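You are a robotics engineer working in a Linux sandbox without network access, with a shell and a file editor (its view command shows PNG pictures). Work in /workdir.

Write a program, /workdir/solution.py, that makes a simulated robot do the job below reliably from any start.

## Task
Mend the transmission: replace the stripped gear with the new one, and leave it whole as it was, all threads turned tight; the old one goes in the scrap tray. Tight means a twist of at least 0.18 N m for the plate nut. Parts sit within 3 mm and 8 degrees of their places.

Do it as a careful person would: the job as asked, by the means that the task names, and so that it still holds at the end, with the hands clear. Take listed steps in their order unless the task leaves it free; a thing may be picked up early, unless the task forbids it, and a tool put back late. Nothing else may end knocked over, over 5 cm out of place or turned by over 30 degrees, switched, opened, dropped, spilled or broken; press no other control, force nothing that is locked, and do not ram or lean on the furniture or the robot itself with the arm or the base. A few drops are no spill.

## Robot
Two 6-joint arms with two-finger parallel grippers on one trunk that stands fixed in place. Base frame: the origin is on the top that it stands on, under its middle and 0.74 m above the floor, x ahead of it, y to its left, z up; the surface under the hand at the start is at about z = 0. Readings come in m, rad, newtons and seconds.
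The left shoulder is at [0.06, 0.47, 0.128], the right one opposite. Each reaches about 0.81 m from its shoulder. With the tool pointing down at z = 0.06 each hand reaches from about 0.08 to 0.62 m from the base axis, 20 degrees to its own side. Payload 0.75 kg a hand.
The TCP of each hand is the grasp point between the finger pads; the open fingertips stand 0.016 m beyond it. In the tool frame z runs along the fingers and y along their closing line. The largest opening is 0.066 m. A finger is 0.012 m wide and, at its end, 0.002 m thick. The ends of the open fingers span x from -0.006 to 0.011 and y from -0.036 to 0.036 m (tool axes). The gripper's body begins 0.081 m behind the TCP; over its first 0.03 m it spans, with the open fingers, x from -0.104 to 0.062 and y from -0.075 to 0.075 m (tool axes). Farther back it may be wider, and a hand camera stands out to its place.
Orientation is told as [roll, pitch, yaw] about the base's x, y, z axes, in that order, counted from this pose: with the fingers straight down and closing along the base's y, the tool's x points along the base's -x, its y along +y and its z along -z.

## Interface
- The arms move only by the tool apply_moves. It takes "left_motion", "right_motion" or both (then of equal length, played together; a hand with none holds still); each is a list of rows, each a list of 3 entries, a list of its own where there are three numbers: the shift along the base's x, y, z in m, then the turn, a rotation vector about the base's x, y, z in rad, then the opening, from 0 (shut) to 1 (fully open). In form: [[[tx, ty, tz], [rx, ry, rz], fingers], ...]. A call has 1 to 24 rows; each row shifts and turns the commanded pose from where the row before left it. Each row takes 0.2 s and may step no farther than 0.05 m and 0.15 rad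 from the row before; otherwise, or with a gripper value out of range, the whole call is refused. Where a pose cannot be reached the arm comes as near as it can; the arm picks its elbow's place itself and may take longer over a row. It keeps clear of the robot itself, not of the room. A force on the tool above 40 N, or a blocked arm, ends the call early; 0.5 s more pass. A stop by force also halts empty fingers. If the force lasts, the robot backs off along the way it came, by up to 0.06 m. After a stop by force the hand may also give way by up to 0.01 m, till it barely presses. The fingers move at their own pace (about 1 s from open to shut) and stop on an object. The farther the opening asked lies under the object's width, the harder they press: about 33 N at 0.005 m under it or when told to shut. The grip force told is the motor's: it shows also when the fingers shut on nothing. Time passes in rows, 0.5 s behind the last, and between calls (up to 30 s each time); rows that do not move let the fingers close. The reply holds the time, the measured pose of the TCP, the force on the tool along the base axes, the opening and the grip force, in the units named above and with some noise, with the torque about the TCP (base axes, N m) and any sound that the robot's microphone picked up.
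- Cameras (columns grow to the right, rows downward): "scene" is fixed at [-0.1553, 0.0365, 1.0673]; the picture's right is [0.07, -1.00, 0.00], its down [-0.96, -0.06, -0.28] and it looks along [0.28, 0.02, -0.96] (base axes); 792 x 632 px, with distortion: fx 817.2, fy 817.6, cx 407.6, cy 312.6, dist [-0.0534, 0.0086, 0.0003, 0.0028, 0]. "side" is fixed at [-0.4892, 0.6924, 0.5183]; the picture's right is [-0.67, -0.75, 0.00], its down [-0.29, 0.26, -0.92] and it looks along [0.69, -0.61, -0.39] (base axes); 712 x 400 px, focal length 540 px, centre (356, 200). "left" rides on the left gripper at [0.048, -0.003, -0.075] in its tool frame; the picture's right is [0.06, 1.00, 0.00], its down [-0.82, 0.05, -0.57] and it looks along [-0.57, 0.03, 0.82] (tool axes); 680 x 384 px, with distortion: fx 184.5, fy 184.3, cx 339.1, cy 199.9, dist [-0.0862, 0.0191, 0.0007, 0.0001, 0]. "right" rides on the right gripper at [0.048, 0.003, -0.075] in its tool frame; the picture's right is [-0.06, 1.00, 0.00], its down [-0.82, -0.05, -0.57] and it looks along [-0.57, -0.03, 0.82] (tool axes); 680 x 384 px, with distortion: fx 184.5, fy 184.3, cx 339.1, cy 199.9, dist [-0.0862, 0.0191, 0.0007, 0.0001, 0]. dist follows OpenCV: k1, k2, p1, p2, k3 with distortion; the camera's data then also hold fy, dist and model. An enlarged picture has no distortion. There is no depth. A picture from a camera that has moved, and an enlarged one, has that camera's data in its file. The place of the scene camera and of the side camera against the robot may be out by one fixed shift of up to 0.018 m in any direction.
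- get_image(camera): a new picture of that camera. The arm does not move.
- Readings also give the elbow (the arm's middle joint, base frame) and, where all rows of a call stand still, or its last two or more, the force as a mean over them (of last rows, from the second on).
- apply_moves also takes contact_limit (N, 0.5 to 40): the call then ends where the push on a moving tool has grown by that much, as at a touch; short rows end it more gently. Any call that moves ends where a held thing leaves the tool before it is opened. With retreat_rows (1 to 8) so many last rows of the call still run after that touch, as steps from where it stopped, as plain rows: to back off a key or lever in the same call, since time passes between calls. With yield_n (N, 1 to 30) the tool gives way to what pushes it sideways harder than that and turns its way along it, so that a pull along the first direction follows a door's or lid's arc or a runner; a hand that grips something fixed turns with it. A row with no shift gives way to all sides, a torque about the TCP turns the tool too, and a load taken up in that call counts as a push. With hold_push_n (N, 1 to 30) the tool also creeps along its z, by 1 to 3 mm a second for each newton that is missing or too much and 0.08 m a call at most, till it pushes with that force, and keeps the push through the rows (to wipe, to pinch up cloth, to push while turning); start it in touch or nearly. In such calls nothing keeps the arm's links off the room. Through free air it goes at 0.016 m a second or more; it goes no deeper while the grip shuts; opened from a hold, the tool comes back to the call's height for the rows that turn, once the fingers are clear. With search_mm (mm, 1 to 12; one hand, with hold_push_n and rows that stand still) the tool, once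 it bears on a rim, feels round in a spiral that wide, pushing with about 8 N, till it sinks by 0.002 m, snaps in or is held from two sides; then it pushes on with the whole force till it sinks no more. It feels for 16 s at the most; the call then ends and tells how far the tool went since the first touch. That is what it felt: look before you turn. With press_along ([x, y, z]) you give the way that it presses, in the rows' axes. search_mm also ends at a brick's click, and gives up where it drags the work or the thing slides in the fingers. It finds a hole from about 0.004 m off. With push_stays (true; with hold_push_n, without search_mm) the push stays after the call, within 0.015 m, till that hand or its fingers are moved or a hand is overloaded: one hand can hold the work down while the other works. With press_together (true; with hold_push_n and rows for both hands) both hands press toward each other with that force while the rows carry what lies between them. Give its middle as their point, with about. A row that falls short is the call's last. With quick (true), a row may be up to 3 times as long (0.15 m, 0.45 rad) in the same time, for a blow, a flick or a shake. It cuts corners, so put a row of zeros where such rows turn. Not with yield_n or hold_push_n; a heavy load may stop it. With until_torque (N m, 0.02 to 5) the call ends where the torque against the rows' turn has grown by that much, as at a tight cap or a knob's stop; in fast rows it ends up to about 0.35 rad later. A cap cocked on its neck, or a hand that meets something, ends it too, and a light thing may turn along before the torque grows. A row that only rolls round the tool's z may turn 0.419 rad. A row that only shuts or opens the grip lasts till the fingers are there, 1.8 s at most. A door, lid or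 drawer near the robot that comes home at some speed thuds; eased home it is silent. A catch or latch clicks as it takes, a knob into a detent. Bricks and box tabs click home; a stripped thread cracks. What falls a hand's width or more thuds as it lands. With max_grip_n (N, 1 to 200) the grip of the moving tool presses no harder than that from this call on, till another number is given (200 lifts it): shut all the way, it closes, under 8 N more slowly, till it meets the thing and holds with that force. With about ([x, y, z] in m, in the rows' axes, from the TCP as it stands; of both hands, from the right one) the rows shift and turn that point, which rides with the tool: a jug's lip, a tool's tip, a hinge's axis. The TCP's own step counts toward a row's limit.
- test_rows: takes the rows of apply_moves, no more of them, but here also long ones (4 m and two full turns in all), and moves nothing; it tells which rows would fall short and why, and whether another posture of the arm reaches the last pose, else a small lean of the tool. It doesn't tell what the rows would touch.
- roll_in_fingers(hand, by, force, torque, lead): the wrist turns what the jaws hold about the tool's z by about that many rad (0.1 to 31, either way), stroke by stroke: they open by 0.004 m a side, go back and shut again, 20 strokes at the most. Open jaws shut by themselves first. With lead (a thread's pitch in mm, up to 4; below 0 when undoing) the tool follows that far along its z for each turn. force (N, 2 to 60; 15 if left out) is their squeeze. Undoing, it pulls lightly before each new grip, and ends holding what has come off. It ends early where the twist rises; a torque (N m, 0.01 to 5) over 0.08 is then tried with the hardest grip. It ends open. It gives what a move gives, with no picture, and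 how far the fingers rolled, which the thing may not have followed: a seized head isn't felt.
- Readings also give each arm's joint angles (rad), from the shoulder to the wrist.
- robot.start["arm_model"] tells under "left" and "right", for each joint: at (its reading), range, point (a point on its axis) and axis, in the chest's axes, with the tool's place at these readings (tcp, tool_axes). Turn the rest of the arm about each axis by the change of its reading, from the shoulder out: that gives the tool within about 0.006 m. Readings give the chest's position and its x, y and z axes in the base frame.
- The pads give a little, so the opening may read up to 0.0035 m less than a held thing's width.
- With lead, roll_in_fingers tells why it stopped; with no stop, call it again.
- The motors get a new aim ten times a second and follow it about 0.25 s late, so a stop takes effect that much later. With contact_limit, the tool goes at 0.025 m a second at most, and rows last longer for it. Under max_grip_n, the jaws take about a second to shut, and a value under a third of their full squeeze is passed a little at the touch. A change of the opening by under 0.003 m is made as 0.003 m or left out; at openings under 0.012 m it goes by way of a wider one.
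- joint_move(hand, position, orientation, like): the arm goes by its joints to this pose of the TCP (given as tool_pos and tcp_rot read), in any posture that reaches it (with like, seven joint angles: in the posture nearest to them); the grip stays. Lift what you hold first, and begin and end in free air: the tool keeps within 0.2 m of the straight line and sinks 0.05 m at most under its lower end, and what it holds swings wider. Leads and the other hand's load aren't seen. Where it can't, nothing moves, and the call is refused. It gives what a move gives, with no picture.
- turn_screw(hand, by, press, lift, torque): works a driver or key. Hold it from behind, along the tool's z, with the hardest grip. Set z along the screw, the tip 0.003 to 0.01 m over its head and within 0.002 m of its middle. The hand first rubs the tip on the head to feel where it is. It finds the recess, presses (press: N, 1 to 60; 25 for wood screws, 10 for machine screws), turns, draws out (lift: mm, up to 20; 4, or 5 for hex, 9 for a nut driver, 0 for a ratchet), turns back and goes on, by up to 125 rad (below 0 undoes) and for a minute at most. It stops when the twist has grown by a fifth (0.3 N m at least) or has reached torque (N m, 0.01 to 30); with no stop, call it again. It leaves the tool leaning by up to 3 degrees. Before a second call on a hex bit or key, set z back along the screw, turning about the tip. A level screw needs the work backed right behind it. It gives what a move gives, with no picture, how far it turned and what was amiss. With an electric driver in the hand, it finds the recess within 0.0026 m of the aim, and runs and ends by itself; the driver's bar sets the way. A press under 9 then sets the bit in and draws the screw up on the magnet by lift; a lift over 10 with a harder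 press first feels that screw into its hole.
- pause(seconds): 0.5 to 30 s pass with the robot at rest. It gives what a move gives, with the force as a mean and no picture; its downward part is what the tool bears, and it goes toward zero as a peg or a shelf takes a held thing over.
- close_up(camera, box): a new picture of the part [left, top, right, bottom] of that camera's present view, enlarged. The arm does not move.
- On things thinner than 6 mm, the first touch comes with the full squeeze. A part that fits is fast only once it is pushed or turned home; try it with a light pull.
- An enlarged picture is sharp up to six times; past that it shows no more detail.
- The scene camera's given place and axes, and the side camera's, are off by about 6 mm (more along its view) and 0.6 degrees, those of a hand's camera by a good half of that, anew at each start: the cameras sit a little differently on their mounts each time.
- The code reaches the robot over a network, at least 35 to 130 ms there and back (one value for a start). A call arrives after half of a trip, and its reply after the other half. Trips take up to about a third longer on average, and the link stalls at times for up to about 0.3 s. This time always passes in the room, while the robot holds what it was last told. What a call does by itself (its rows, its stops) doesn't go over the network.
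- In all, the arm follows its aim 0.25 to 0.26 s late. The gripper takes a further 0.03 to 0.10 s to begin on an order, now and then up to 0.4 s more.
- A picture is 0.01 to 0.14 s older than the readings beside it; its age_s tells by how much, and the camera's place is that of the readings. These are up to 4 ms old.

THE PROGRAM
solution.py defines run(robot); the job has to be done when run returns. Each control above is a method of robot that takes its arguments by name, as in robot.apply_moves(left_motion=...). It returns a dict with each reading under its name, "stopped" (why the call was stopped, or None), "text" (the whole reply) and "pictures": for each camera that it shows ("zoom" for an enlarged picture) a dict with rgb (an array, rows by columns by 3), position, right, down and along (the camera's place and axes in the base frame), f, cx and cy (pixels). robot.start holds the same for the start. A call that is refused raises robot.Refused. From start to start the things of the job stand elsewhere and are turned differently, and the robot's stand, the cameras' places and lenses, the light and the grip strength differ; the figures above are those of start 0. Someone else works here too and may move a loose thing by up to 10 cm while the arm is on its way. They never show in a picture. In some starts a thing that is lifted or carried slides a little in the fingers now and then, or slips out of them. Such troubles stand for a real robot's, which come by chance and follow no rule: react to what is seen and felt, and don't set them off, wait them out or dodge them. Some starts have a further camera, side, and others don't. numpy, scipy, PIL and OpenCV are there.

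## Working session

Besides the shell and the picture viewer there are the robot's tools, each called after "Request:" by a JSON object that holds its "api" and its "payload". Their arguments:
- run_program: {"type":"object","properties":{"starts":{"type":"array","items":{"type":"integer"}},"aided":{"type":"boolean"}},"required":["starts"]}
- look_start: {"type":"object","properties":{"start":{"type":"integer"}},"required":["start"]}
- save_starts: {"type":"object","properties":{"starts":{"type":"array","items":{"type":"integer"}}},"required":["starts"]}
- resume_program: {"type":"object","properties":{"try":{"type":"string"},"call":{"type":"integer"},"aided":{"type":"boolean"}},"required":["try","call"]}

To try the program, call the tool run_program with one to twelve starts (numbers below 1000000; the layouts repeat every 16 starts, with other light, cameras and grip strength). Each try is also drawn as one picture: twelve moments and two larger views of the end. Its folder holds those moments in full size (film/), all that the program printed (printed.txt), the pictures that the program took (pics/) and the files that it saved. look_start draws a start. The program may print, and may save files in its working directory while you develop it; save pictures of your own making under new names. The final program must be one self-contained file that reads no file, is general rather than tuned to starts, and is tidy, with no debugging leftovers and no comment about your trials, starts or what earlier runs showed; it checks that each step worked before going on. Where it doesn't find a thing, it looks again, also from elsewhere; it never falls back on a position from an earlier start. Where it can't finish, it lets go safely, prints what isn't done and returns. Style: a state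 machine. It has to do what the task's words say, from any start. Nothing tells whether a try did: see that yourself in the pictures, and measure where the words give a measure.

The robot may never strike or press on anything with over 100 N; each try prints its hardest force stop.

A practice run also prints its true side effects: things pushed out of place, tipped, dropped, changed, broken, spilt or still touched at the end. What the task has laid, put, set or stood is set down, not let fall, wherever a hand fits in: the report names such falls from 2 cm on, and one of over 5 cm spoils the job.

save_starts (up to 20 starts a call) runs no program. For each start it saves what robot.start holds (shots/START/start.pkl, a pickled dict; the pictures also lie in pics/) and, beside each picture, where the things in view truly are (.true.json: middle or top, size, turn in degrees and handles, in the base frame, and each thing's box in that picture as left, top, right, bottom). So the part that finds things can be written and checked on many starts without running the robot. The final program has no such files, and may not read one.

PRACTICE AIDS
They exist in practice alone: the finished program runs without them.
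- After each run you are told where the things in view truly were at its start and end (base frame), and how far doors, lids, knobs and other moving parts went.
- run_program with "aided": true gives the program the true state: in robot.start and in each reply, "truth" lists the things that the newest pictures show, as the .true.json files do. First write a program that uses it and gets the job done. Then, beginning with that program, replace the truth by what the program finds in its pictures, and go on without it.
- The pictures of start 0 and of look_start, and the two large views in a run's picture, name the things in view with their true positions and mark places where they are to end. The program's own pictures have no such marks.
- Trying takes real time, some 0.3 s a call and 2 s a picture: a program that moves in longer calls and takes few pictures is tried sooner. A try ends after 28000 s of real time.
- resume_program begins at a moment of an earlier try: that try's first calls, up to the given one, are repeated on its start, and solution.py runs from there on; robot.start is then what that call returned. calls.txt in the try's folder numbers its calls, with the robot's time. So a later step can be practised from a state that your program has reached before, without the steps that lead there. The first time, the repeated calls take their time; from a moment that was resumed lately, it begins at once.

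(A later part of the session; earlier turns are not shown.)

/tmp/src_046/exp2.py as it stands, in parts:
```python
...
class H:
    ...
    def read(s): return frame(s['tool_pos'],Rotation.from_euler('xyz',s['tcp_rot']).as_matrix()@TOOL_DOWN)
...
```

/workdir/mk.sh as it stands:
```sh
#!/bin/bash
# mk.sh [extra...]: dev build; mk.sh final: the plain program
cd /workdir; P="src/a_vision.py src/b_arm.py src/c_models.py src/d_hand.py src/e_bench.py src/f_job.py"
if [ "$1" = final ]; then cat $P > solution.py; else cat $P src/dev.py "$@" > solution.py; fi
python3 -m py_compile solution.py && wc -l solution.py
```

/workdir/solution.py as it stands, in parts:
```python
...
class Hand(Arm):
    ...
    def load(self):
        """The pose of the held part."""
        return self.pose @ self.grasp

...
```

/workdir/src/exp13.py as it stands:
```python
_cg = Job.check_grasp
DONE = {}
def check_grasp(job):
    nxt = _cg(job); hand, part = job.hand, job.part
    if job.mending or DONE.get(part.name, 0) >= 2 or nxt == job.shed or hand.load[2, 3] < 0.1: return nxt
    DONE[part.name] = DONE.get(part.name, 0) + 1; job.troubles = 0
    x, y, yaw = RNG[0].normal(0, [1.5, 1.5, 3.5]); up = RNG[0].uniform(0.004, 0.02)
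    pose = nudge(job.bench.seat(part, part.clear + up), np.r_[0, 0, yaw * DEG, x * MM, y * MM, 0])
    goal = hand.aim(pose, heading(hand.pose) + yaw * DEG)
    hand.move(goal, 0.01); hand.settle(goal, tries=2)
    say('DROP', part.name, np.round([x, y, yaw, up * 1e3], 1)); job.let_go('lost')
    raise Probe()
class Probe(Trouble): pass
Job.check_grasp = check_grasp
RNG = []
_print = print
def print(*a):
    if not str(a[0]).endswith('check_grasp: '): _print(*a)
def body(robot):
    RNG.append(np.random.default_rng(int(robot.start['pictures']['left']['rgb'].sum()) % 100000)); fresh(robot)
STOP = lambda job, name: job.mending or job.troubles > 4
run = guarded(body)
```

Request:
{"api": "run_program", "payload": {"starts": [100,101,102,103,104,105,106,107], "aided": true}}

```text
start 100: the program crashed; ended at 0 s after 0 calls; force stops 0; side effects: none; picture: runs/050_start100/film.png
truly, at the start (base frame, m): lower sleeve middle [0.14, 0.036, 0.077], turned -90.0 degrees; new gear middle [0.075, 0.309, 0.006], turned 80.0 degrees; brass pinion middle [0.14, 0.074, 0.094], turned -90.0 degrees; output gear middle [0.14, 0.036, 0.09], turned -90.0 degrees; bearing plate middle [0.14, 0.06, 0.112], turned -90.0 degrees; output pulley middle [0.14, 0.036, 0.126], turned -90.0 degrees; plate nut middle [0.14, 0.146, 0.127], turned -90.0 degrees; plate nut middle [0.14, -0.026, 0.127], turned -90.0 degrees; shaft keeper middle [0.14, 0.036, 0.144], turned -90.0 degrees; stripped gear middle [0.14, 0.074, 0.076], turned -90.0 degrees; scrap tray top [0.225, -0.22, 0.004], turned -90.0 degrees; leaflet middle [0.298, 0.283, 0.133], turned -88.0 degrees; scrap tray middle [0.225, -0.22, 0.013], turned -90.0 degrees; pine blank middle [0.4, -0.24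, 0.01], turned 91.0 degrees; driver chuck middle [0.45, 0.281, 0.028], turned to 0.0 degrees (shut 0.0, open 360.0); cordless driver middle [0.533, 0.187, 0.028], turned 90.0 degrees
truly, at the end (base frame, m): lower sleeve middle [0.14, 0.036, 0.077], turned -90.0 degrees; new gear middle [0.075, 0.309, 0.006], turned 80.0 degrees; brass pinion middle [0.14, 0.074, 0.094], turned -90.0 degrees; output gear middle [0.14, 0.036, 0.09], turned -90.0 degrees; bearing plate middle [0.14, 0.06, 0.112], turned -90.0 degrees; output pulley middle [0.14, 0.036, 0.126], turned -90.0 degrees; plate nut middle [0.14, 0.146, 0.127], turned -90.0 degrees; plate nut middle [0.14, -0.026, 0.127], turned -90.0 degrees; shaft keeper middle [0.14, 0.036, 0.144], turned -90.0 degrees; stripped gear middle [0.14, 0.074, 0.076], turned -90.0 degrees; scrap tray top [0.225, -0.22, 0.004], turned -90.0 degrees; leaflet middle [0.298, 0.283, 0.133], turned -88.0 degrees; scrap tray middle [0.225, -0.22, 0.013], turned -90.0 degrees; pine blank middle [0.4, -0.24, 0.01], turned 91.0 degrees; driver chuck middle [0.45, 0.281, 0.028], turned to 0.0 degrees (shut 0.0, open 360.0); cordless driver middle [0.533, 0.187, 0.028], turned 90.0 degrees
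truly, parts that move: driver chuck turns from 0 (shut) to 360 (open) degrees: 0 at the start, 0 to 0 on the way, 0 at the end
calls 1 real 0 s
Traceback (most recent call last):
  File "solution.py", line 1855, in run
    try: body(robot)
         ~~~~^^^^^^^
  File "solution.py", line 1889, in body
    RNG.append(np.random.default_rng(int(robot.start['pictures']['left']['rgb'].sum()) % 100000)); fresh(robot)
                                                                                                   ~~~~~^^^^^^^
  File "solution.py", line 1864, in fresh
    PICS.update(robot.start['pictures']); JOB = Job(robot); JOB.run(JOB.wake)
                                                ~~~^^^^^^^
  File "solution.py", line 1190, in __init__
    self.hands = {side: Hand(robot, side) for side in ("left", "right")}
                        ~~~~^^^^^^^^^^^^^
  File "solution.py", line 915, in __init__
    super().__init__(robot, side)
    ~~~~~~~~~~~~~~~~^^^^^^^^^^^^^
  File "solution.py", line 408, in __init__
    self.take_reply(robot.start)
    ~~~~~~~~~~~~~~~^^^^^^^^^^^^^
  File "solution.py", line 1771, in logged
    say(num(s.robot), s.side[0], where(), 't%.0f' % o['time_s'], mm(T), eul(T[:3, :3] @ TOOL_DOWN), *(('load', mm(s.load), eul(s.load)) if getattr(s, 'part', None) else ()),
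    ~~~^^^^^^^^^^^^^^^^^^^^^^^^^^^^^^^^^^^^^^^^^^^^^^^^^^^^^^^^^^^^^^^^^^^^^^^^^^^^^^^^^^^^^^^^^^^^^^^^^^^^^^^^^^^^^^^^^^^^^^^^^^^^^^^^^^^^^^^^^^^^^^^^^^^^^^^^^^^^^^^^^^^^^^
  File "solution.py", line 1755, in say
    def say(*a): print(*a, file=LOG)
                 ~~~~~^^^^^^^^^^^^^^
TypeError: print() got an unexpected keyword argument 'file'

During handling of the above exception, another exception occurred:

Traceback (most recent call last):
  File "solution.py", line 1857, in run
    except Exception: say(traceback.format_exc()); print(traceback.format_exc()[-1500:])
                      ~~~^^^^^^^^^^^^^^^^^^^^^^^^
  File "solution.py", line 1755, in say
    def say(*a): print(*a, file=LOG)
                 ~~~~~^^^^^^^^^^^^^^
TypeError: print() got an unexpected keyword argument 'file'

start 101: the program crashed; ended at 0 s after 0 calls; force stops 0; side effects: none; picture: runs/050_start101/film.png
truly, at the start (base frame, m): lower sleeve middle [0.14, 0.036, 0.077], turned -90.0 degrees; new gear middle [0.008, 0.297, 0.006], turned -91.0 degrees; brass pinion middle [0.14, 0.074, 0.094], turned -90.0 degrees; output gear middle [0.14, 0.036, 0.09], turned -90.0 degrees; gear spacer middle [0.14, 0.036, 0.102], turned -90.0 degrees; bearing plate middle [0.14, 0.06, 0.112], turned -90.0 degrees; output pulley middle [0.14, 0.036, 0.126], turned -90.0 degrees; plate nut middle [0.14, 0.146, 0.127], turned -90.0 degrees; plate nut middle [0.14, -0.026, 0.127], turned -90.0 degrees; shaft keeper middle [0.14, 0.036, 0.144], turned -90.0 degrees; stripped gear middle [0.14, 0.074, 0.076], turned -90.0 degrees; scrap tray top [0.225, -0.22, 0.004], turned -90.0 degrees; leaflet middle [0.299, 0.317, 0.133], turned -89.0 degrees; scrap tray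 middle [0.225, -0.22, 0.013], turned -90.0 degrees; pine blank middle [0.4, -0.24, 0.01], turned 91.0 degrees; cordless driver middle [0.533, 0.188, 0.028], turned 90.0 degrees
truly, at the end (base frame, m): lower sleeve middle [0.14, 0.036, 0.077], turned -90.0 degrees; new gear middle [0.008, 0.297, 0.006], turned -91.0 degrees; brass pinion middle [0.14, 0.074, 0.094], turned -90.0 degrees; output gear middle [0.14, 0.036, 0.09], turned -90.0 degrees; gear spacer middle [0.14, 0.036, 0.102], turned -90.0 degrees; bearing plate middle [0.14, 0.06, 0.112], turned -90.0 degrees; output pulley middle [0.14, 0.036, 0.126], turned -90.0 degrees; plate nut middle [0.14, 0.146, 0.127], turned -90.0 degrees; plate nut middle [0.14, -0.026, 0.127], turned -90.0 degrees; shaft keeper middle [0.14, 0.036, 0.144], turned -90.0 degrees; stripped gear middle [0.14, 0.074, 0.076], turned -90.0 degrees; scrap tray top [0.225, -0.22, 0.004], turned -90.0 degrees; leaflet middle [0.299, 0.317, 0.133], turned -89.0 degrees; scrap tray middle [0.225, -0.22, 0.013], turned -90.0 degrees; pine blank middle [0.4, -0.24, 0.01], turned 91.0 degrees; cordless driver middle [0.533, 0.188, 0.028], turned 90.0 degrees
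calls 1 real 0 s
Traceback (most recent call last):
  File "solution.py", line 1855, in run
    try: body(robot)
         ~~~~^^^^^^^
  File "solution.py", line 1889, in body
    RNG.append(np.random.default_rng(int(robot.start['pictures']['left']['rgb'].sum()) % 100000)); fresh(robot)
                                                                                                   ~~~~~^^^^^^^
  File "solution.py", line 1864, in fresh
    PICS.update(robot.start['pictures']); JOB = Job(robot); JOB.run(JOB.wake)
                                                ~~~^^^^^^^
  File "solution.py", line 1190, in __init__
    self.hands = {side: Hand(robot, side) for side in ("left", "right")}
                        ~~~~^^^^^^^^^^^^^
  File "solution.py", line 915, in __init__
    super().__init__(robot, side)
    ~~~~~~~~~~~~~~~~^^^^^^^^^^^^^
  File "solution.py", line 408, in __init__
    self.take_reply(robot.start)
    ~~~~~~~~~~~~~~~^^^^^^^^^^^^^
  File "solution.py", line 1771, in logged
    say(num(s.robot), s.side[0], where(), 't%.0f' % o['time_s'], mm(T), eul(T[:3, :3] @ TOOL_DOWN), *(('load', mm(s.load), eul(s.load)) if getattr(s, 'part', None) else ()),
    ~~~^^^^^^^^^^^^^^^^^^^^^^^^^^^^^^^^^^^^^^^^^^^^^^^^^^^^^^^^^^^^^^^^^^^^^^^^^^^^^^^^^^^^^^^^^^^^^^^^^^^^^^^^^^^^^^^^^^^^^^^^^^^^^^^^^^^^^^^^^^^^^^^^^^^^^^^^^^^^^^^^^^^^^^
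  File "solution.py", line 1755, in say
    def say(*a): print(*a, file=LOG)
                 ~~~~~^^^^^^^^^^^^^^
TypeError: print() got an unexpected keyword argument 'file'

During handling of the above exception, another exception occurred:

Traceback (most recent call last):
  File "solution.py", line 1857, in run
    except Exception: say(traceback.format_exc()); print(traceback.format_exc()[-1500:])
                      ~~~^^^^^^^^^^^^^^^^^^^^^^^^
  File "solution.py", line 1755, in say
    def say(*a): print(*a, file=LOG)
                 ~~~~~^^^^^^^^^^^^^^
TypeError: print() got an unexpected keyword argument 'file'

start 102: the program crashed; ended at 0 s after 0 calls; force stops 0; side effects: none; picture: runs/050_start102/film.png
truly, at the start (base frame, m): new gear middle [0.053, 0.194, 0.006], turned 144.0 degrees; brass pinion middle [0.14, 0.074, 0.094], turned -90.0 degrees; output gear middle [0.14, 0.036, 0.09], turned -90.0 degrees; bearing plate middle [0.14, 0.06, 0.112], turned -90.0 degrees; output pulley middle [0.14, 0.036, 0.126], turned -90.0 degrees; plate nut middle [0.14, 0.146, 0.127], turned -90.0 degrees; plate nut middle [0.14, -0.026, 0.127], turned -90.0 degrees; shaft keeper middle [0.14, 0.036, 0.144], turned -90.0 degrees; stripped gear middle [0.14, 0.074, 0.076], turned -90.0 degrees; scrap tray top [0.225, -0.22, 0.004], turned -90.0 degrees; leaflet middle [0.304, 0.298, 0.133], turned -90.0 degrees; scrap tray middle [0.225, -0.22, 0.013], turned -90.0 degrees; pine blank middle [0.4, -0.24, 0.01], turned 91.0 degrees; cordless driver middle [0.533, 0.188, 0.028], turned 90.0 degrees; wood screw middle [0.57, -0.09, 0.076], turned to 0.0 degrees (shut 0.0, open 3240.0); pine blank middle [0.4, -0.35, 0.01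], turned 83.0 degrees
truly, at the end (base frame, m): new gear middle [0.053, 0.194, 0.006], turned 144.0 degrees; brass pinion middle [0.14, 0.074, 0.094], turned -90.0 degrees; output gear middle [0.14, 0.036, 0.09], turned -90.0 degrees; bearing plate middle [0.14, 0.06, 0.112], turned -90.0 degrees; output pulley middle [0.14, 0.036, 0.126], turned -90.0 degrees; plate nut middle [0.14, 0.146, 0.127], turned -90.0 degrees; plate nut middle [0.14, -0.026, 0.127], turned -90.0 degrees; shaft keeper middle [0.14, 0.036, 0.144], turned -90.0 degrees; stripped gear middle [0.14, 0.074, 0.076], turned -90.0 degrees; scrap tray top [0.225, -0.22, 0.004], turned -90.0 degrees; leaflet middle [0.304, 0.298, 0.133], turned -90.0 degrees; scrap tray middle [0.225, -0.22, 0.013], turned -90.0 degrees; pine blank middle [0.4, -0.24, 0.01], turned 91.0 degrees; cordless driver middle [0.533, 0.188, 0.028], turned 90.0 degrees; wood screw middle [0.57, -0.09, 0.076], turned to 0.0 degrees (shut 0.0, open 3240.0); pine blank middle [0.4, -0.35, 0.01], turned 83.0 degrees
truly, parts that move: wood screw turns from 0 (shut) to 3240 (open) degrees: 0 at the start, 0 to 0 on the way, 0 at the end
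calls 1 real 0 s
Traceback (most recent call last):
  File "solution.py", line 1855, in run
    try: body(robot)
         ~~~~^^^^^^^
  File "solution.py", line 1889, in body
    RNG.append(np.random.default_rng(int(robot.start['pictures']['left']['rgb'].sum()) % 100000)); fresh(robot)
                                                                                                   ~~~~~^^^^^^^
  File "solution.py", line 1864, in fresh
    PICS.update(robot.start['pictures']); JOB = Job(robot); JOB.run(JOB.wake)
                                                ~~~^^^^^^^
  File "solution.py", line 1190, in __init__
    self.hands = {side: Hand(robot, side) for side in ("left", "right")}
                        ~~~~^^^^^^^^^^^^^
  File "solution.py", line 915, in __init__
    super().__init__(robot, side)
    ~~~~~~~~~~~~~~~~^^^^^^^^^^^^^
  File "solution.py", line 408, in __init__
    self.take_reply(robot.start)
    ~~~~~~~~~~~~~~~^^^^^^^^^^^^^
  File "solution.py", line 1771, in logged
    say(num(s.robot), s.side[0], where(), 't%.0f' % o['time_s'], mm(T), eul(T[:3, :3] @ TOOL_DOWN), *(('load', mm(s.load), eul(s.load)) if getattr(s, 'part', None) else ()),
    ~~~^^^^^^^^^^^^^^^^^^^^^^^^^^^^^^^^^^^^^^^^^^^^^^^^^^^^^^^^^^^^^^^^^^^^^^^^^^^^^^^^^^^^^^^^^^^^^^^^^^^^^^^^^^^^^^^^^^^^^^^^^^^^^^^^^^^^^^^^^^^^^^^^^^^^^^^^^^^^^^^^^^^^^^
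  File "solution.py", line 1755, in say
    def say(*a): print(*a, file=LOG)
                 ~~~~~^^^^^^^^^^^^^^
TypeError: print() got an unexpected keyword argument 'file'

During handling of the above exception, another exception occurred:

Traceback (most recent call last):
  File "solution.py", line 1857, in run
    except Exception: say(traceback.format_exc()); print(traceback.format_exc()[-1500:])
                      ~~~^^^^^^^^^^^^^^^^^^^^^^^^
  File "solution.py", line 1755, in say
    def say(*a): print(*a, file=LOG)
                 ~~~~~^^^^^^^^^^^^^^
TypeError: print() got an unexpected keyword argument 'file'

start 103: the program crashed; ended at 0 s after 0 calls; force stops 0; side effects: none; picture: runs/050_start103/film.png
truly, at the start (base frame, m): lower sleeve middle [0.14, 0.036, 0.077], turned -90.0 degrees; new gear middle [0.113, 0.305, 0.006], turned -131.0 degrees; brass pinion middle [0.14, 0.074, 0.094], turned -90.0 degrees; output gear middle [0.14, 0.036, 0.09], turned -90.0 degrees; bearing plate middle [0.14, 0.06, 0.112], turned -90.0 degrees; output pulley middle [0.14, 0.036, 0.126], turned -90.0 degrees; plate nut middle [0.14, 0.146, 0.127], turned -90.0 degrees; plate nut middle [0.14, -0.026, 0.127], turned -90.0 degrees; shaft keeper middle [0.14, 0.036, 0.144], turned -90.0 degrees; stripped gear middle [0.14, 0.074, 0.076], turned -90.0 degrees; scrap tray top [0.225, -0.22, 0.004], turned -90.0 degrees; scrap tray middle [0.225, -0.22, 0.013], turned -90.0 degrees; leaflet middle [0.306, 0.349, 0.133], turned -90.0 degrees; pine blank middle [0.4, -0.24, 0.01], turned 91.0 degrees; cordless driver trigger middle [0.496, 0.187, 0.028], slid to -0.0 (shut 0.0, open 0.007); cordless driver middle [0.533, 0.187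, 0.028], turned 90.0 degrees
truly, at the end (base frame, m): lower sleeve middle [0.14, 0.036, 0.077], turned -90.0 degrees; new gear middle [0.113, 0.305, 0.006], turned -131.0 degrees; brass pinion middle [0.14, 0.074, 0.094], turned -90.0 degrees; output gear middle [0.14, 0.036, 0.09], turned -90.0 degrees; bearing plate middle [0.14, 0.06, 0.112], turned -90.0 degrees; output pulley middle [0.14, 0.036, 0.126], turned -90.0 degrees; plate nut middle [0.14, 0.146, 0.127], turned -90.0 degrees; plate nut middle [0.14, -0.026, 0.127], turned -90.0 degrees; shaft keeper middle [0.14, 0.036, 0.144], turned -90.0 degrees; stripped gear middle [0.14, 0.074, 0.076], turned -90.0 degrees; scrap tray top [0.225, -0.22, 0.004], turned -90.0 degrees; scrap tray middle [0.225, -0.22, 0.013], turned -90.0 degrees; leaflet middle [0.306, 0.349, 0.133], turned -90.0 degrees; pine blank middle [0.4, -0.24, 0.01], turned 91.0 degrees; cordless driver trigger middle [0.496, 0.187, 0.028], slid to -0.0 (shut 0.0, open 0.007); cordless driver middle [0.533, 0.187, 0.028], turned 90.0 degrees
truly, parts that move: cordless driver trigger slides from 0 (shut) to 7 (open) mm: -0 at the start, -0 to -0 on the way, -0 at the end
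calls 1 real 0 s
Traceback (most recent call last):
  File "solution.py", line 1855, in run
    try: body(robot)
         ~~~~^^^^^^^
  File "solution.py", line 1889, in body
    RNG.append(np.random.default_rng(int(robot.start['pictures']['left']['rgb'].sum()) % 100000)); fresh(robot)
                                                                                                   ~~~~~^^^^^^^
  File "solution.py", line 1864, in fresh
    PICS.update(robot.start['pictures']); JOB = Job(robot); JOB.run(JOB.wake)
                                                ~~~^^^^^^^
  File "solution.py", line 1190, in __init__
    self.hands = {side: Hand(robot, side) for side in ("left", "right")}
                        ~~~~^^^^^^^^^^^^^
  File "solution.py", line 915, in __init__
    super().__init__(robot, side)
    ~~~~~~~~~~~~~~~~^^^^^^^^^^^^^
  File "solution.py", line 408, in __init__
    self.take_reply(robot.start)
    ~~~~~~~~~~~~~~~^^^^^^^^^^^^^
  File "solution.py", line 1771, in logged
    say(num(s.robot), s.side[0], where(), 't%.0f' % o['time_s'], mm(T), eul(T[:3, :3] @ TOOL_DOWN), *(('load', mm(s.load), eul(s.load)) if getattr(s, 'part', None) else ()),
    ~~~^^^^^^^^^^^^^^^^^^^^^^^^^^^^^^^^^^^^^^^^^^^^^^^^^^^^^^^^^^^^^^^^^^^^^^^^^^^^^^^^^^^^^^^^^^^^^^^^^^^^^^^^^^^^^^^^^^^^^^^^^^^^^^^^^^^^^^^^^^^^^^^^^^^^^^^^^^^^^^^^^^^^^^
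  File "solution.py", line 1755, in say
    def say(*a): print(*a, file=LOG)
                 ~~~~~^^^^^^^^^^^^^^
TypeError: print() got an unexpected keyword argument 'file'

During handling of the above exception, another exception occurred:

Traceback (most recent call last):
  File "solution.py", line 1857, in run
    except Exception: say(traceback.format_exc()); print(traceback.format_exc()[-1500:])
                      ~~~^^^^^^^^^^^^^^^^^^^^^^^^
  File "solution.py", line 1755, in say
    def say(*a): print(*a, file=LOG)
                 ~~~~~^^^^^^^^^^^^^^
TypeError: print() got an unexpected keyword argument 'file'

start 104: the program crashed; ended at 0 s after 0 calls; force stops 0; side effects: none; picture: runs/050_start104/film.png
truly, at the start (base frame, m): lower sleeve middle [0.14, 0.036, 0.077], turned -90.0 degrees; new gear middle [0.067, 0.325, 0.006], turned 55.0 degrees; brass pinion middle [0.14, 0.074, 0.094], turned -90.0 degrees; output gear middle [0.14, 0.036, 0.09], turned -90.0 degrees; bearing plate middle [0.14, 0.06, 0.112], turned -90.0 degrees; output pulley middle [0.14, 0.036, 0.126], turned -90.0 degrees; plate nut middle [0.14, 0.146, 0.127], turned -90.0 degrees; plate nut middle [0.14, -0.026, 0.127], turned -90.0 degrees; shaft keeper middle [0.14, 0.036, 0.144], turned -90.0 degrees; stripped gear middle [0.14, 0.074, 0.076], turned -90.0 degrees; scrap tray top [0.225, -0.22, 0.004], turned -90.0 degrees; leaflet middle [0.291, 0.326, 0.133], turned -89.0 degrees; scrap tray middle [0.225, -0.22, 0.013], turned -90.0 degrees; pine blank middle [0.4, -0.24, 0.01], turned 91.0 degrees; cordless driver middle [0.533, 0.187, 0.028], turned 90.0 degrees; pine blank middle [0.4, -0.35, 0.01], turned 83.0 degrees
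truly, at the end (base frame, m): lower sleeve middle [0.14, 0.036, 0.077], turned -90.0 degrees; new gear middle [0.067, 0.325, 0.006], turned 55.0 degrees; brass pinion middle [0.14, 0.074, 0.094], turned -90.0 degrees; output gear middle [0.14, 0.036, 0.09], turned -90.0 degrees; bearing plate middle [0.14, 0.06, 0.112], turned -90.0 degrees; output pulley middle [0.14, 0.036, 0.126], turned -90.0 degrees; plate nut middle [0.14, 0.146, 0.127], turned -90.0 degrees; plate nut middle [0.14, -0.026, 0.127], turned -90.0 degrees; shaft keeper middle [0.14, 0.036, 0.144], turned -90.0 degrees; stripped gear middle [0.14, 0.074, 0.076], turned -90.0 degrees; scrap tray top [0.225, -0.22, 0.004], turned -90.0 degrees; leaflet middle [0.291, 0.326, 0.133], turned -89.0 degrees; scrap tray middle [0.225, -0.22, 0.013], turned -90.0 degrees; pine blank middle [0.4, -0.24, 0.01], turned 91.0 degrees; cordless driver middle [0.533, 0.187, 0.028], turned 90.0 degrees; pine blank middle [0.4, -0.35, 0.01], turned 83.0 degrees
calls 1 real 0 s
Traceback (most recent call last):
  File "solution.py", line 1855, in run
    try: body(robot)
         ~~~~^^^^^^^
  File "solution.py", line 1889, in body
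    RNG.append(np.random.default_rng(int(robot.start['pictures']['left']['rgb'].sum()) % 100000)); fresh(robot)
                                                                                                   ~~~~~^^^^^^^
  File "solution.py", line 1864, in fresh
    PICS.update(robot.start['pictures']); JOB = Job(robot); JOB.run(JOB.wake)
                                                ~~~^^^^^^^
  File "solution.py", line 1190, in __init__
    self.hands = {side: Hand(robot, side) for side in ("left", "right")}
                        ~~~~^^^^^^^^^^^^^
  File "solution.py", line 915, in __init__
    super().__init__(robot, side)
    ~~~~~~~~~~~~~~~~^^^^^^^^^^^^^
  File "solution.py", line 408, in __init__
    self.take_reply(robot.start)
    ~~~~~~~~~~~~~~~^^^^^^^^^^^^^
  File "solution.py", line 1771, in logged
    say(num(s.robot), s.side[0], where(), 't%.0f' % o['time_s'], mm(T), eul(T[:3, :3] @ TOOL_DOWN), *(('load', mm(s.load), eul(s.load)) if getattr(s, 'part', None) else ()),
    ~~~^^^^^^^^^^^^^^^^^^^^^^^^^^^^^^^^^^^^^^^^^^^^^^^^^^^^^^^^^^^^^^^^^^^^^^^^^^^^^^^^^^^^^^^^^^^^^^^^^^^^^^^^^^^^^^^^^^^^^^^^^^^^^^^^^^^^^^^^^^^^^^^^^^^^^^^^^^^^^^^^^^^^^^
  File "solution.py", line 1755, in say
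    def say(*a): print(*a, file=LOG)
                 ~~~~~^^^^^^^^^^^^^^
TypeError: print() got an unexpected keyword argument 'file'

During handling of the above exception, another exception occurred:

Traceback (most recent call last):
  File "solution.py", line 1857, in run
    except Exception: say(traceback.format_exc()); print(traceback.format_exc()[-1500:])
                      ~~~^^^^^^^^^^^^^^^^^^^^^^^^
  File "solution.py", line 1755, in say
    def say(*a): print(*a, file=LOG)
                 ~~~~~^^^^^^^^^^^^^^
TypeError: print() got an unexpected keyword argument 'file'

start 105: the program crashed; ended at 0 s after 0 calls; force stops 0; side effects: none; picture: runs/050_start105/film.png
truly, at the start (base frame, m): lower sleeve middle [0.14, 0.036, 0.077], turned -90.0 degrees; new gear middle [0.009, 0.259, 0.006], turned 140.0 degrees; brass pinion middle [0.14, 0.074, 0.094], turned -90.0 degrees; output gear middle [0.14, 0.036, 0.09], turned -90.0 degrees; bearing plate middle [0.14, 0.06, 0.112], turned -90.0 degrees; output pulley middle [0.14, 0.036, 0.126], turned -90.0 degrees; plate nut middle [0.14, 0.146, 0.127], turned -90.0 degrees; plate nut middle [0.14, -0.026, 0.127], turned -90.0 degrees; shaft keeper middle [0.14, 0.036, 0.144], turned -90.0 degrees; stripped gear middle [0.14, 0.074, 0.076], turned -90.0 degrees; scrap tray top [0.225, -0.22, 0.004], turned -90.0 degrees; scrap tray middle [0.225, -0.22, 0.013], turned -90.0 degrees; leaflet middle [0.293, 0.345, 0.133], turned -89.0 degrees; pine blank middle [0.4, -0.24, 0.01], turned 91.0 degrees; cordless driver trigger middle [0.496, 0.187, 0.028], slid to -0.0 (shut 0.0, open 0.007); cordless driver middle [0.533, 0.187, 0.028], turned 90.0 degrees
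truly, at the end (base frame, m): lower sleeve middle [0.14, 0.036, 0.077], turned -90.0 degrees; new gear middle [0.009, 0.259, 0.006], turned 140.0 degrees; brass pinion middle [0.14, 0.074, 0.094], turned -90.0 degrees; output gear middle [0.14, 0.036, 0.09], turned -90.0 degrees; bearing plate middle [0.14, 0.06, 0.112], turned -90.0 degrees; output pulley middle [0.14, 0.036, 0.126], turned -90.0 degrees; plate nut middle [0.14, 0.146, 0.127], turned -90.0 degrees; plate nut middle [0.14, -0.026, 0.127], turned -90.0 degrees; shaft keeper middle [0.14, 0.036, 0.144], turned -90.0 degrees; stripped gear middle [0.14, 0.074, 0.076], turned -90.0 degrees; scrap tray top [0.225, -0.22, 0.004], turned -90.0 degrees; scrap tray middle [0.225, -0.22, 0.013], turned -90.0 degrees; leaflet middle [0.293, 0.345, 0.133], turned -89.0 degrees; pine blank middle [0.4, -0.24, 0.01], turned 91.0 degrees; cordless driver trigger middle [0.496, 0.187, 0.028], slid to -0.0 (shut 0.0, open 0.007); cordless driver middle [0.533, 0.187, 0.028], turned 90.0 degrees
truly, parts that move: cordless driver trigger slides from 0 (shut) to 7 (open) mm: -0 at the start, -0 to -0 on the way, -0 at the end
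calls 1 real 0 s
Traceback (most recent call last):
  File "solution.py", line 1855, in run
    try: body(robot)
         ~~~~^^^^^^^
  File "solution.py", line 1889, in body
    RNG.append(np.random.default_rng(int(robot.start['pictures']['left']['rgb'].sum()) % 100000)); fresh(robot)
                                                                                                   ~~~~~^^^^^^^
  File "solution.py", line 1864, in fresh
    PICS.update(robot.start['pictures']); JOB = Job(robot); JOB.run(JOB.wake)
                                                ~~~^^^^^^^
  File "solution.py", line 1190, in __init__
    self.hands = {side: Hand(robot, side) for side in ("left", "right")}
                        ~~~~^^^^^^^^^^^^^
  File "solution.py", line 915, in __init__
    super().__init__(robot, side)
    ~~~~~~~~~~~~~~~~^^^^^^^^^^^^^
  File "solution.py", line 408, in __init__
    self.take_reply(robot.start)
    ~~~~~~~~~~~~~~~^^^^^^^^^^^^^
  File "solution.py", line 1771, in logged
    say(num(s.robot), s.side[0], where(), 't%.0f' % o['time_s'], mm(T), eul(T[:3, :3] @ TOOL_DOWN), *(('load', mm(s.load), eul(s.load)) if getattr(s, 'part', None) else ()),
    ~~~^^^^^^^^^^^^^^^^^^^^^^^^^^^^^^^^^^^^^^^^^^^^^^^^^^^^^^^^^^^^^^^^^^^^^^^^^^^^^^^^^^^^^^^^^^^^^^^^^^^^^^^^^^^^^^^^^^^^^^^^^^^^^^^^^^^^^^^^^^^^^^^^^^^^^^^^^^^^^^^^^^^^^^
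  File "solution.py", line 1755, in say
    def say(*a): print(*a, file=LOG)
                 ~~~~~^^^^^^^^^^^^^^
TypeError: print() got an unexpected keyword argument 'file'

During handling of the above exception, another exception occurred:

Traceback (most recent call last):
  File "solution.py", line 1857, in run
    except Exception: say(traceback.format_exc()); print(traceback.format_exc()[-1500:])
                      ~~~^^^^^^^^^^^^^^^^^^^^^^^^
  File "solution.py", line 1755, in say
    def say(*a): print(*a, file=LOG)
                 ~~~~~^^^^^^^^^^^^^^
TypeError: print() got an unexpected keyword argument 'file'

start 106: the program crashed; ended at 0 s after 0 calls; force stops 0; side effects: none; picture: runs/050_start106/film.png
truly, at the start (base frame, m): lower sleeve middle [0.14, 0.036, 0.077], turned -90.0 degrees; new gear middle [-0.006, 0.241, 0.006], turned 58.0 degrees; brass pinion middle [0.14, 0.074, 0.094], turned -90.0 degrees; output gear middle [0.14, 0.036, 0.09], turned -90.0 degrees; gear spacer middle [0.14, 0.036, 0.102], turned -90.0 degrees; bearing plate middle [0.14, 0.06, 0.112], turned -90.0 degrees; output pulley middle [0.14, 0.036, 0.126], turned -90.0 degrees; plate nut middle [0.14, 0.146, 0.127], turned -90.0 degrees; plate nut middle [0.14, -0.026, 0.127], turned -90.0 degrees; shaft keeper middle [0.14, 0.036, 0.144], turned -90.0 degrees; stripped gear middle [0.14, 0.074, 0.076], turned -90.0 degrees; scrap tray top [0.225, -0.22, 0.004], turned -90.0 degrees; leaflet middle [0.29, 0.339, 0.133], turned -86.0 degrees; driver chuck middle [0.45, 0.281, 0.028], turned to 0.0 degrees (shut 0.0, open 360.0); cordless driver trigger middle [0.496, 0.187, 0.028], slid to -0.0 (shut 0.0, open 0.007); cordless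 driver middle [0.533, 0.187, 0.028], turned 90.0 degrees
truly, at the end (base frame, m): lower sleeve middle [0.14, 0.036, 0.077], turned -90.0 degrees; new gear middle [-0.006, 0.241, 0.006], turned 58.0 degrees; brass pinion middle [0.14, 0.074, 0.094], turned -90.0 degrees; output gear middle [0.14, 0.036, 0.09], turned -90.0 degrees; gear spacer middle [0.14, 0.036, 0.102], turned -90.0 degrees; bearing plate middle [0.14, 0.06, 0.112], turned -90.0 degrees; output pulley middle [0.14, 0.036, 0.126], turned -90.0 degrees; plate nut middle [0.14, 0.146, 0.127], turned -90.0 degrees; plate nut middle [0.14, -0.026, 0.127], turned -90.0 degrees; shaft keeper middle [0.14, 0.036, 0.144], turned -90.0 degrees; stripped gear middle [0.14, 0.074, 0.076], turned -90.0 degrees; scrap tray top [0.225, -0.22, 0.004], turned -90.0 degrees; leaflet middle [0.29, 0.339, 0.133], turned -86.0 degrees; driver chuck middle [0.45, 0.281, 0.028], turned to 0.0 degrees (shut 0.0, open 360.0); cordless driver trigger middle [0.496, 0.187, 0.028], slid to -0.0 (shut 0.0, open 0.007); cordless driver middle [0.533, 0.187, 0.028], turned 90.0 degrees
truly, parts that move: driver chuck turns from 0 (shut) to 360 (open) degrees: 0 at the start, 0 to 0 on the way, 0 at the end; cordless driver trigger slides from 0 (shut) to 7 (open) mm: -0 at the start, -0 to -0 on the way, -0 at the end
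calls 1 real 0 s
Traceback (most recent call last):
  File "solution.py", line 1855, in run
    try: body(robot)
         ~~~~^^^^^^^
  File "solution.py", line 1889, in body
    RNG.append(np.random.default_rng(int(robot.start['pictures']['left']['rgb'].sum()) % 100000)); fresh(robot)
                                                                                                   ~~~~~^^^^^^^
  File "solution.py", line 1864, in fresh
    PICS.update(robot.start['pictures']); JOB = Job(robot); JOB.run(JOB.wake)
                                                ~~~^^^^^^^
  File "solution.py", line 1190, in __init__
    self.hands = {side: Hand(robot, side) for side in ("left", "right")}
                        ~~~~^^^^^^^^^^^^^
  File "solution.py", line 915, in __init__
    super().__init__(robot, side)
    ~~~~~~~~~~~~~~~~^^^^^^^^^^^^^
  File "solution.py", line 408, in __init__
    self.take_reply(robot.start)
    ~~~~~~~~~~~~~~~^^^^^^^^^^^^^
  File "solution.py", line 1771, in logged
    say(num(s.robot), s.side[0], where(), 't%.0f' % o['time_s'], mm(T), eul(T[:3, :3] @ TOOL_DOWN), *(('load', mm(s.load), eul(s.load)) if getattr(s, 'part', None) else ()),
    ~~~^^^^^^^^^^^^^^^^^^^^^^^^^^^^^^^^^^^^^^^^^^^^^^^^^^^^^^^^^^^^^^^^^^^^^^^^^^^^^^^^^^^^^^^^^^^^^^^^^^^^^^^^^^^^^^^^^^^^^^^^^^^^^^^^^^^^^^^^^^^^^^^^^^^^^^^^^^^^^^^^^^^^^^
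  File "solution.py", line 1755, in say
    def say(*a): print(*a, file=LOG)
                 ~~~~~^^^^^^^^^^^^^^
TypeError: print() got an unexpected keyword argument 'file'

During handling of the above exception, another exception occurred:

Traceback (most recent call last):
  File "solution.py", line 1857, in run
    except Exception: say(traceback.format_exc()); print(traceback.format_exc()[-1500:])
                      ~~~^^^^^^^^^^^^^^^^^^^^^^^^
  File "solution.py", line 1755, in say
    def say(*a): print(*a, file=LOG)
                 ~~~~~^^^^^^^^^^^^^^
TypeError: print() got an unexpected keyword argument 'file'

start 107: the program crashed; ended at 0 s after 0 calls; force stops 0; side effects: none; picture: runs/050_start107/film.png
truly, at the start (base frame, m): new gear middle [0.006, 0.294, 0.006], turned -174.0 degrees; brass pinion middle [0.14, 0.074, 0.094], turned -90.0 degrees; output gear middle [0.14, 0.036, 0.09], turned -90.0 degrees; bearing plate middle [0.14, 0.06, 0.112], turned -90.0 degrees; output pulley middle [0.14, 0.036, 0.126], turned -90.0 degrees; plate nut middle [0.14, 0.146, 0.127], turned -90.0 degrees; plate nut middle [0.14, -0.026, 0.127], turned -90.0 degrees; shaft keeper middle [0.14, 0.036, 0.144], turned -90.0 degrees; stripped gear middle [0.14, 0.074, 0.076], turned -90.0 degrees; scrap tray top [0.225, -0.22, 0.004], turned -90.0 degrees; leaflet middle [0.309, 0.335, 0.133], turned -90.0 degrees; scrap tray middle [0.225, -0.22, 0.013], turned -90.0 degrees; pine blank middle [0.4, -0.24, 0.01], turned 91.0 degrees; cordless driver trigger middle [0.496, 0.187, 0.028], slid to -0.0 (shut 0.0, open 0.007); driver chuck middle [0.45, 0.281, 0.028], turned to 0.0 degrees (shut 0.0, open 360.0); cordless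 driver middle [0.533, 0.188, 0.028], turned 90.0 degrees
truly, at the end (base frame, m): new gear middle [0.006, 0.294, 0.006], turned -174.0 degrees; brass pinion middle [0.14, 0.074, 0.094], turned -90.0 degrees; output gear middle [0.14, 0.036, 0.09], turned -90.0 degrees; bearing plate middle [0.14, 0.06, 0.112], turned -90.0 degrees; output pulley middle [0.14, 0.036, 0.126], turned -90.0 degrees; plate nut middle [0.14, 0.146, 0.127], turned -90.0 degrees; plate nut middle [0.14, -0.026, 0.127], turned -90.0 degrees; shaft keeper middle [0.14, 0.036, 0.144], turned -90.0 degrees; stripped gear middle [0.14, 0.074, 0.076], turned -90.0 degrees; scrap tray top [0.225, -0.22, 0.004], turned -90.0 degrees; leaflet middle [0.309, 0.335, 0.133], turned -90.0 degrees; scrap tray middle [0.225, -0.22, 0.013], turned -90.0 degrees; pine blank middle [0.4, -0.24, 0.01], turned 91.0 degrees; cordless driver trigger middle [0.496, 0.187, 0.028], slid to -0.0 (shut 0.0, open 0.007); driver chuck middle [0.45, 0.281, 0.028], turned to 0.0 degrees (shut 0.0, open 360.0); cordless driver middle [0.533, 0.188, 0.028], turned 90.0 degrees
truly, parts that move: cordless driver trigger slides from 0 (shut) to 7 (open) mm: -0 at the start, -0 to -0 on the way, -0 at the end; driver chuck turns from 0 (shut) to 360 (open) degrees: 0 at the start, 0 to 0 on the way, 0 at the end
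calls 1 real 0 s
Traceback (most recent call last):
  File "solution.py", line 1855, in run
    try: body(robot)
         ~~~~^^^^^^^
  File "solution.py", line 1889, in body
    RNG.append(np.random.default_rng(int(robot.start['pictures']['left']['rgb'].sum()) % 100000)); fresh(robot)
                                                                                                   ~~~~~^^^^^^^
  File "solution.py", line 1864, in fresh
    PICS.update(robot.start['pictures']); JOB = Job(robot); JOB.run(JOB.wake)
                                                ~~~^^^^^^^
  File "solution.py", line 1190, in __init__
    self.hands = {side: Hand(robot, side) for side in ("left", "right")}
                        ~~~~^^^^^^^^^^^^^
  File "solution.py", line 915, in __init__
    super().__init__(robot, side)
    ~~~~~~~~~~~~~~~~^^^^^^^^^^^^^
  File "solution.py", line 408, in __init__
    self.take_reply(robot.start)
    ~~~~~~~~~~~~~~~^^^^^^^^^^^^^
  File "solution.py", line 1771, in logged
    say(num(s.robot), s.side[0], where(), 't%.0f' % o['time_s'], mm(T), eul(T[:3, :3] @ TOOL_DOWN), *(('load', mm(s.load), eul(s.load)) if getattr(s, 'part', None) else ()),
    ~~~^^^^^^^^^^^^^^^^^^^^^^^^^^^^^^^^^^^^^^^^^^^^^^^^^^^^^^^^^^^^^^^^^^^^^^^^^^^^^^^^^^^^^^^^^^^^^^^^^^^^^^^^^^^^^^^^^^^^^^^^^^^^^^^^^^^^^^^^^^^^^^^^^^^^^^^^^^^^^^^^^^^^^^
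  File "solution.py", line 1755, in say
    def say(*a): print(*a, file=LOG)
                 ~~~~~^^^^^^^^^^^^^^
TypeError: print() got an unexpected keyword argument 'file'

During handling of the above exception, another exception occurred:

Traceback (most recent call last):
  File "solution.py", line 1857, in run
    except Exception: say(traceback.format_exc()); print(traceback.format_exc()[-1500:])
                      ~~~^^^^^^^^^^^^^^^^^^^^^^^^
  File "solution.py", line 1755, in say
    def say(*a): print(*a, file=LOG)
                 ~~~~~^^^^^^^^^^^^^^
TypeError: print() got an unexpected keyword argument 'file'
```

```bash
cd /workdir && python3 - <<'E'
s=open('src/exp13.py').read()
s=s.replace('''_print = print
def print(*a):
    if not str(a[0]).endswith('check_grasp: '): _print(*a)
''','''_print = print
def print(*a, **k):
    if k or not str(a[0]).endswith('check_grasp: '): _print(*a, **k)
''')
open('src/exp13.py','w').write(s)
E
./mk.sh src/exp13.py
cat > src/smoke.py <<'E'
import pickle, runpy, os, shutil
os.makedirs('/tmp/smoke', exist_ok=True); shutil.copy('/workdir/solution.py', '/tmp/smoke'); os.chdir('/tmp/smoke')
class R:
    start = pickle.load(open('/workdir/shots/206/start.pkl', 'rb')); _n = 1
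    class Refused(Exception): pass
    def joint_move(s, **k): print('reached the first move'); raise SystemExit
runpy.run_path('solution.py')['run'](R())
E
python3 src/smoke.py
```

```text
1891 solution.py
reached the first move
calls 1 real 0 s
```

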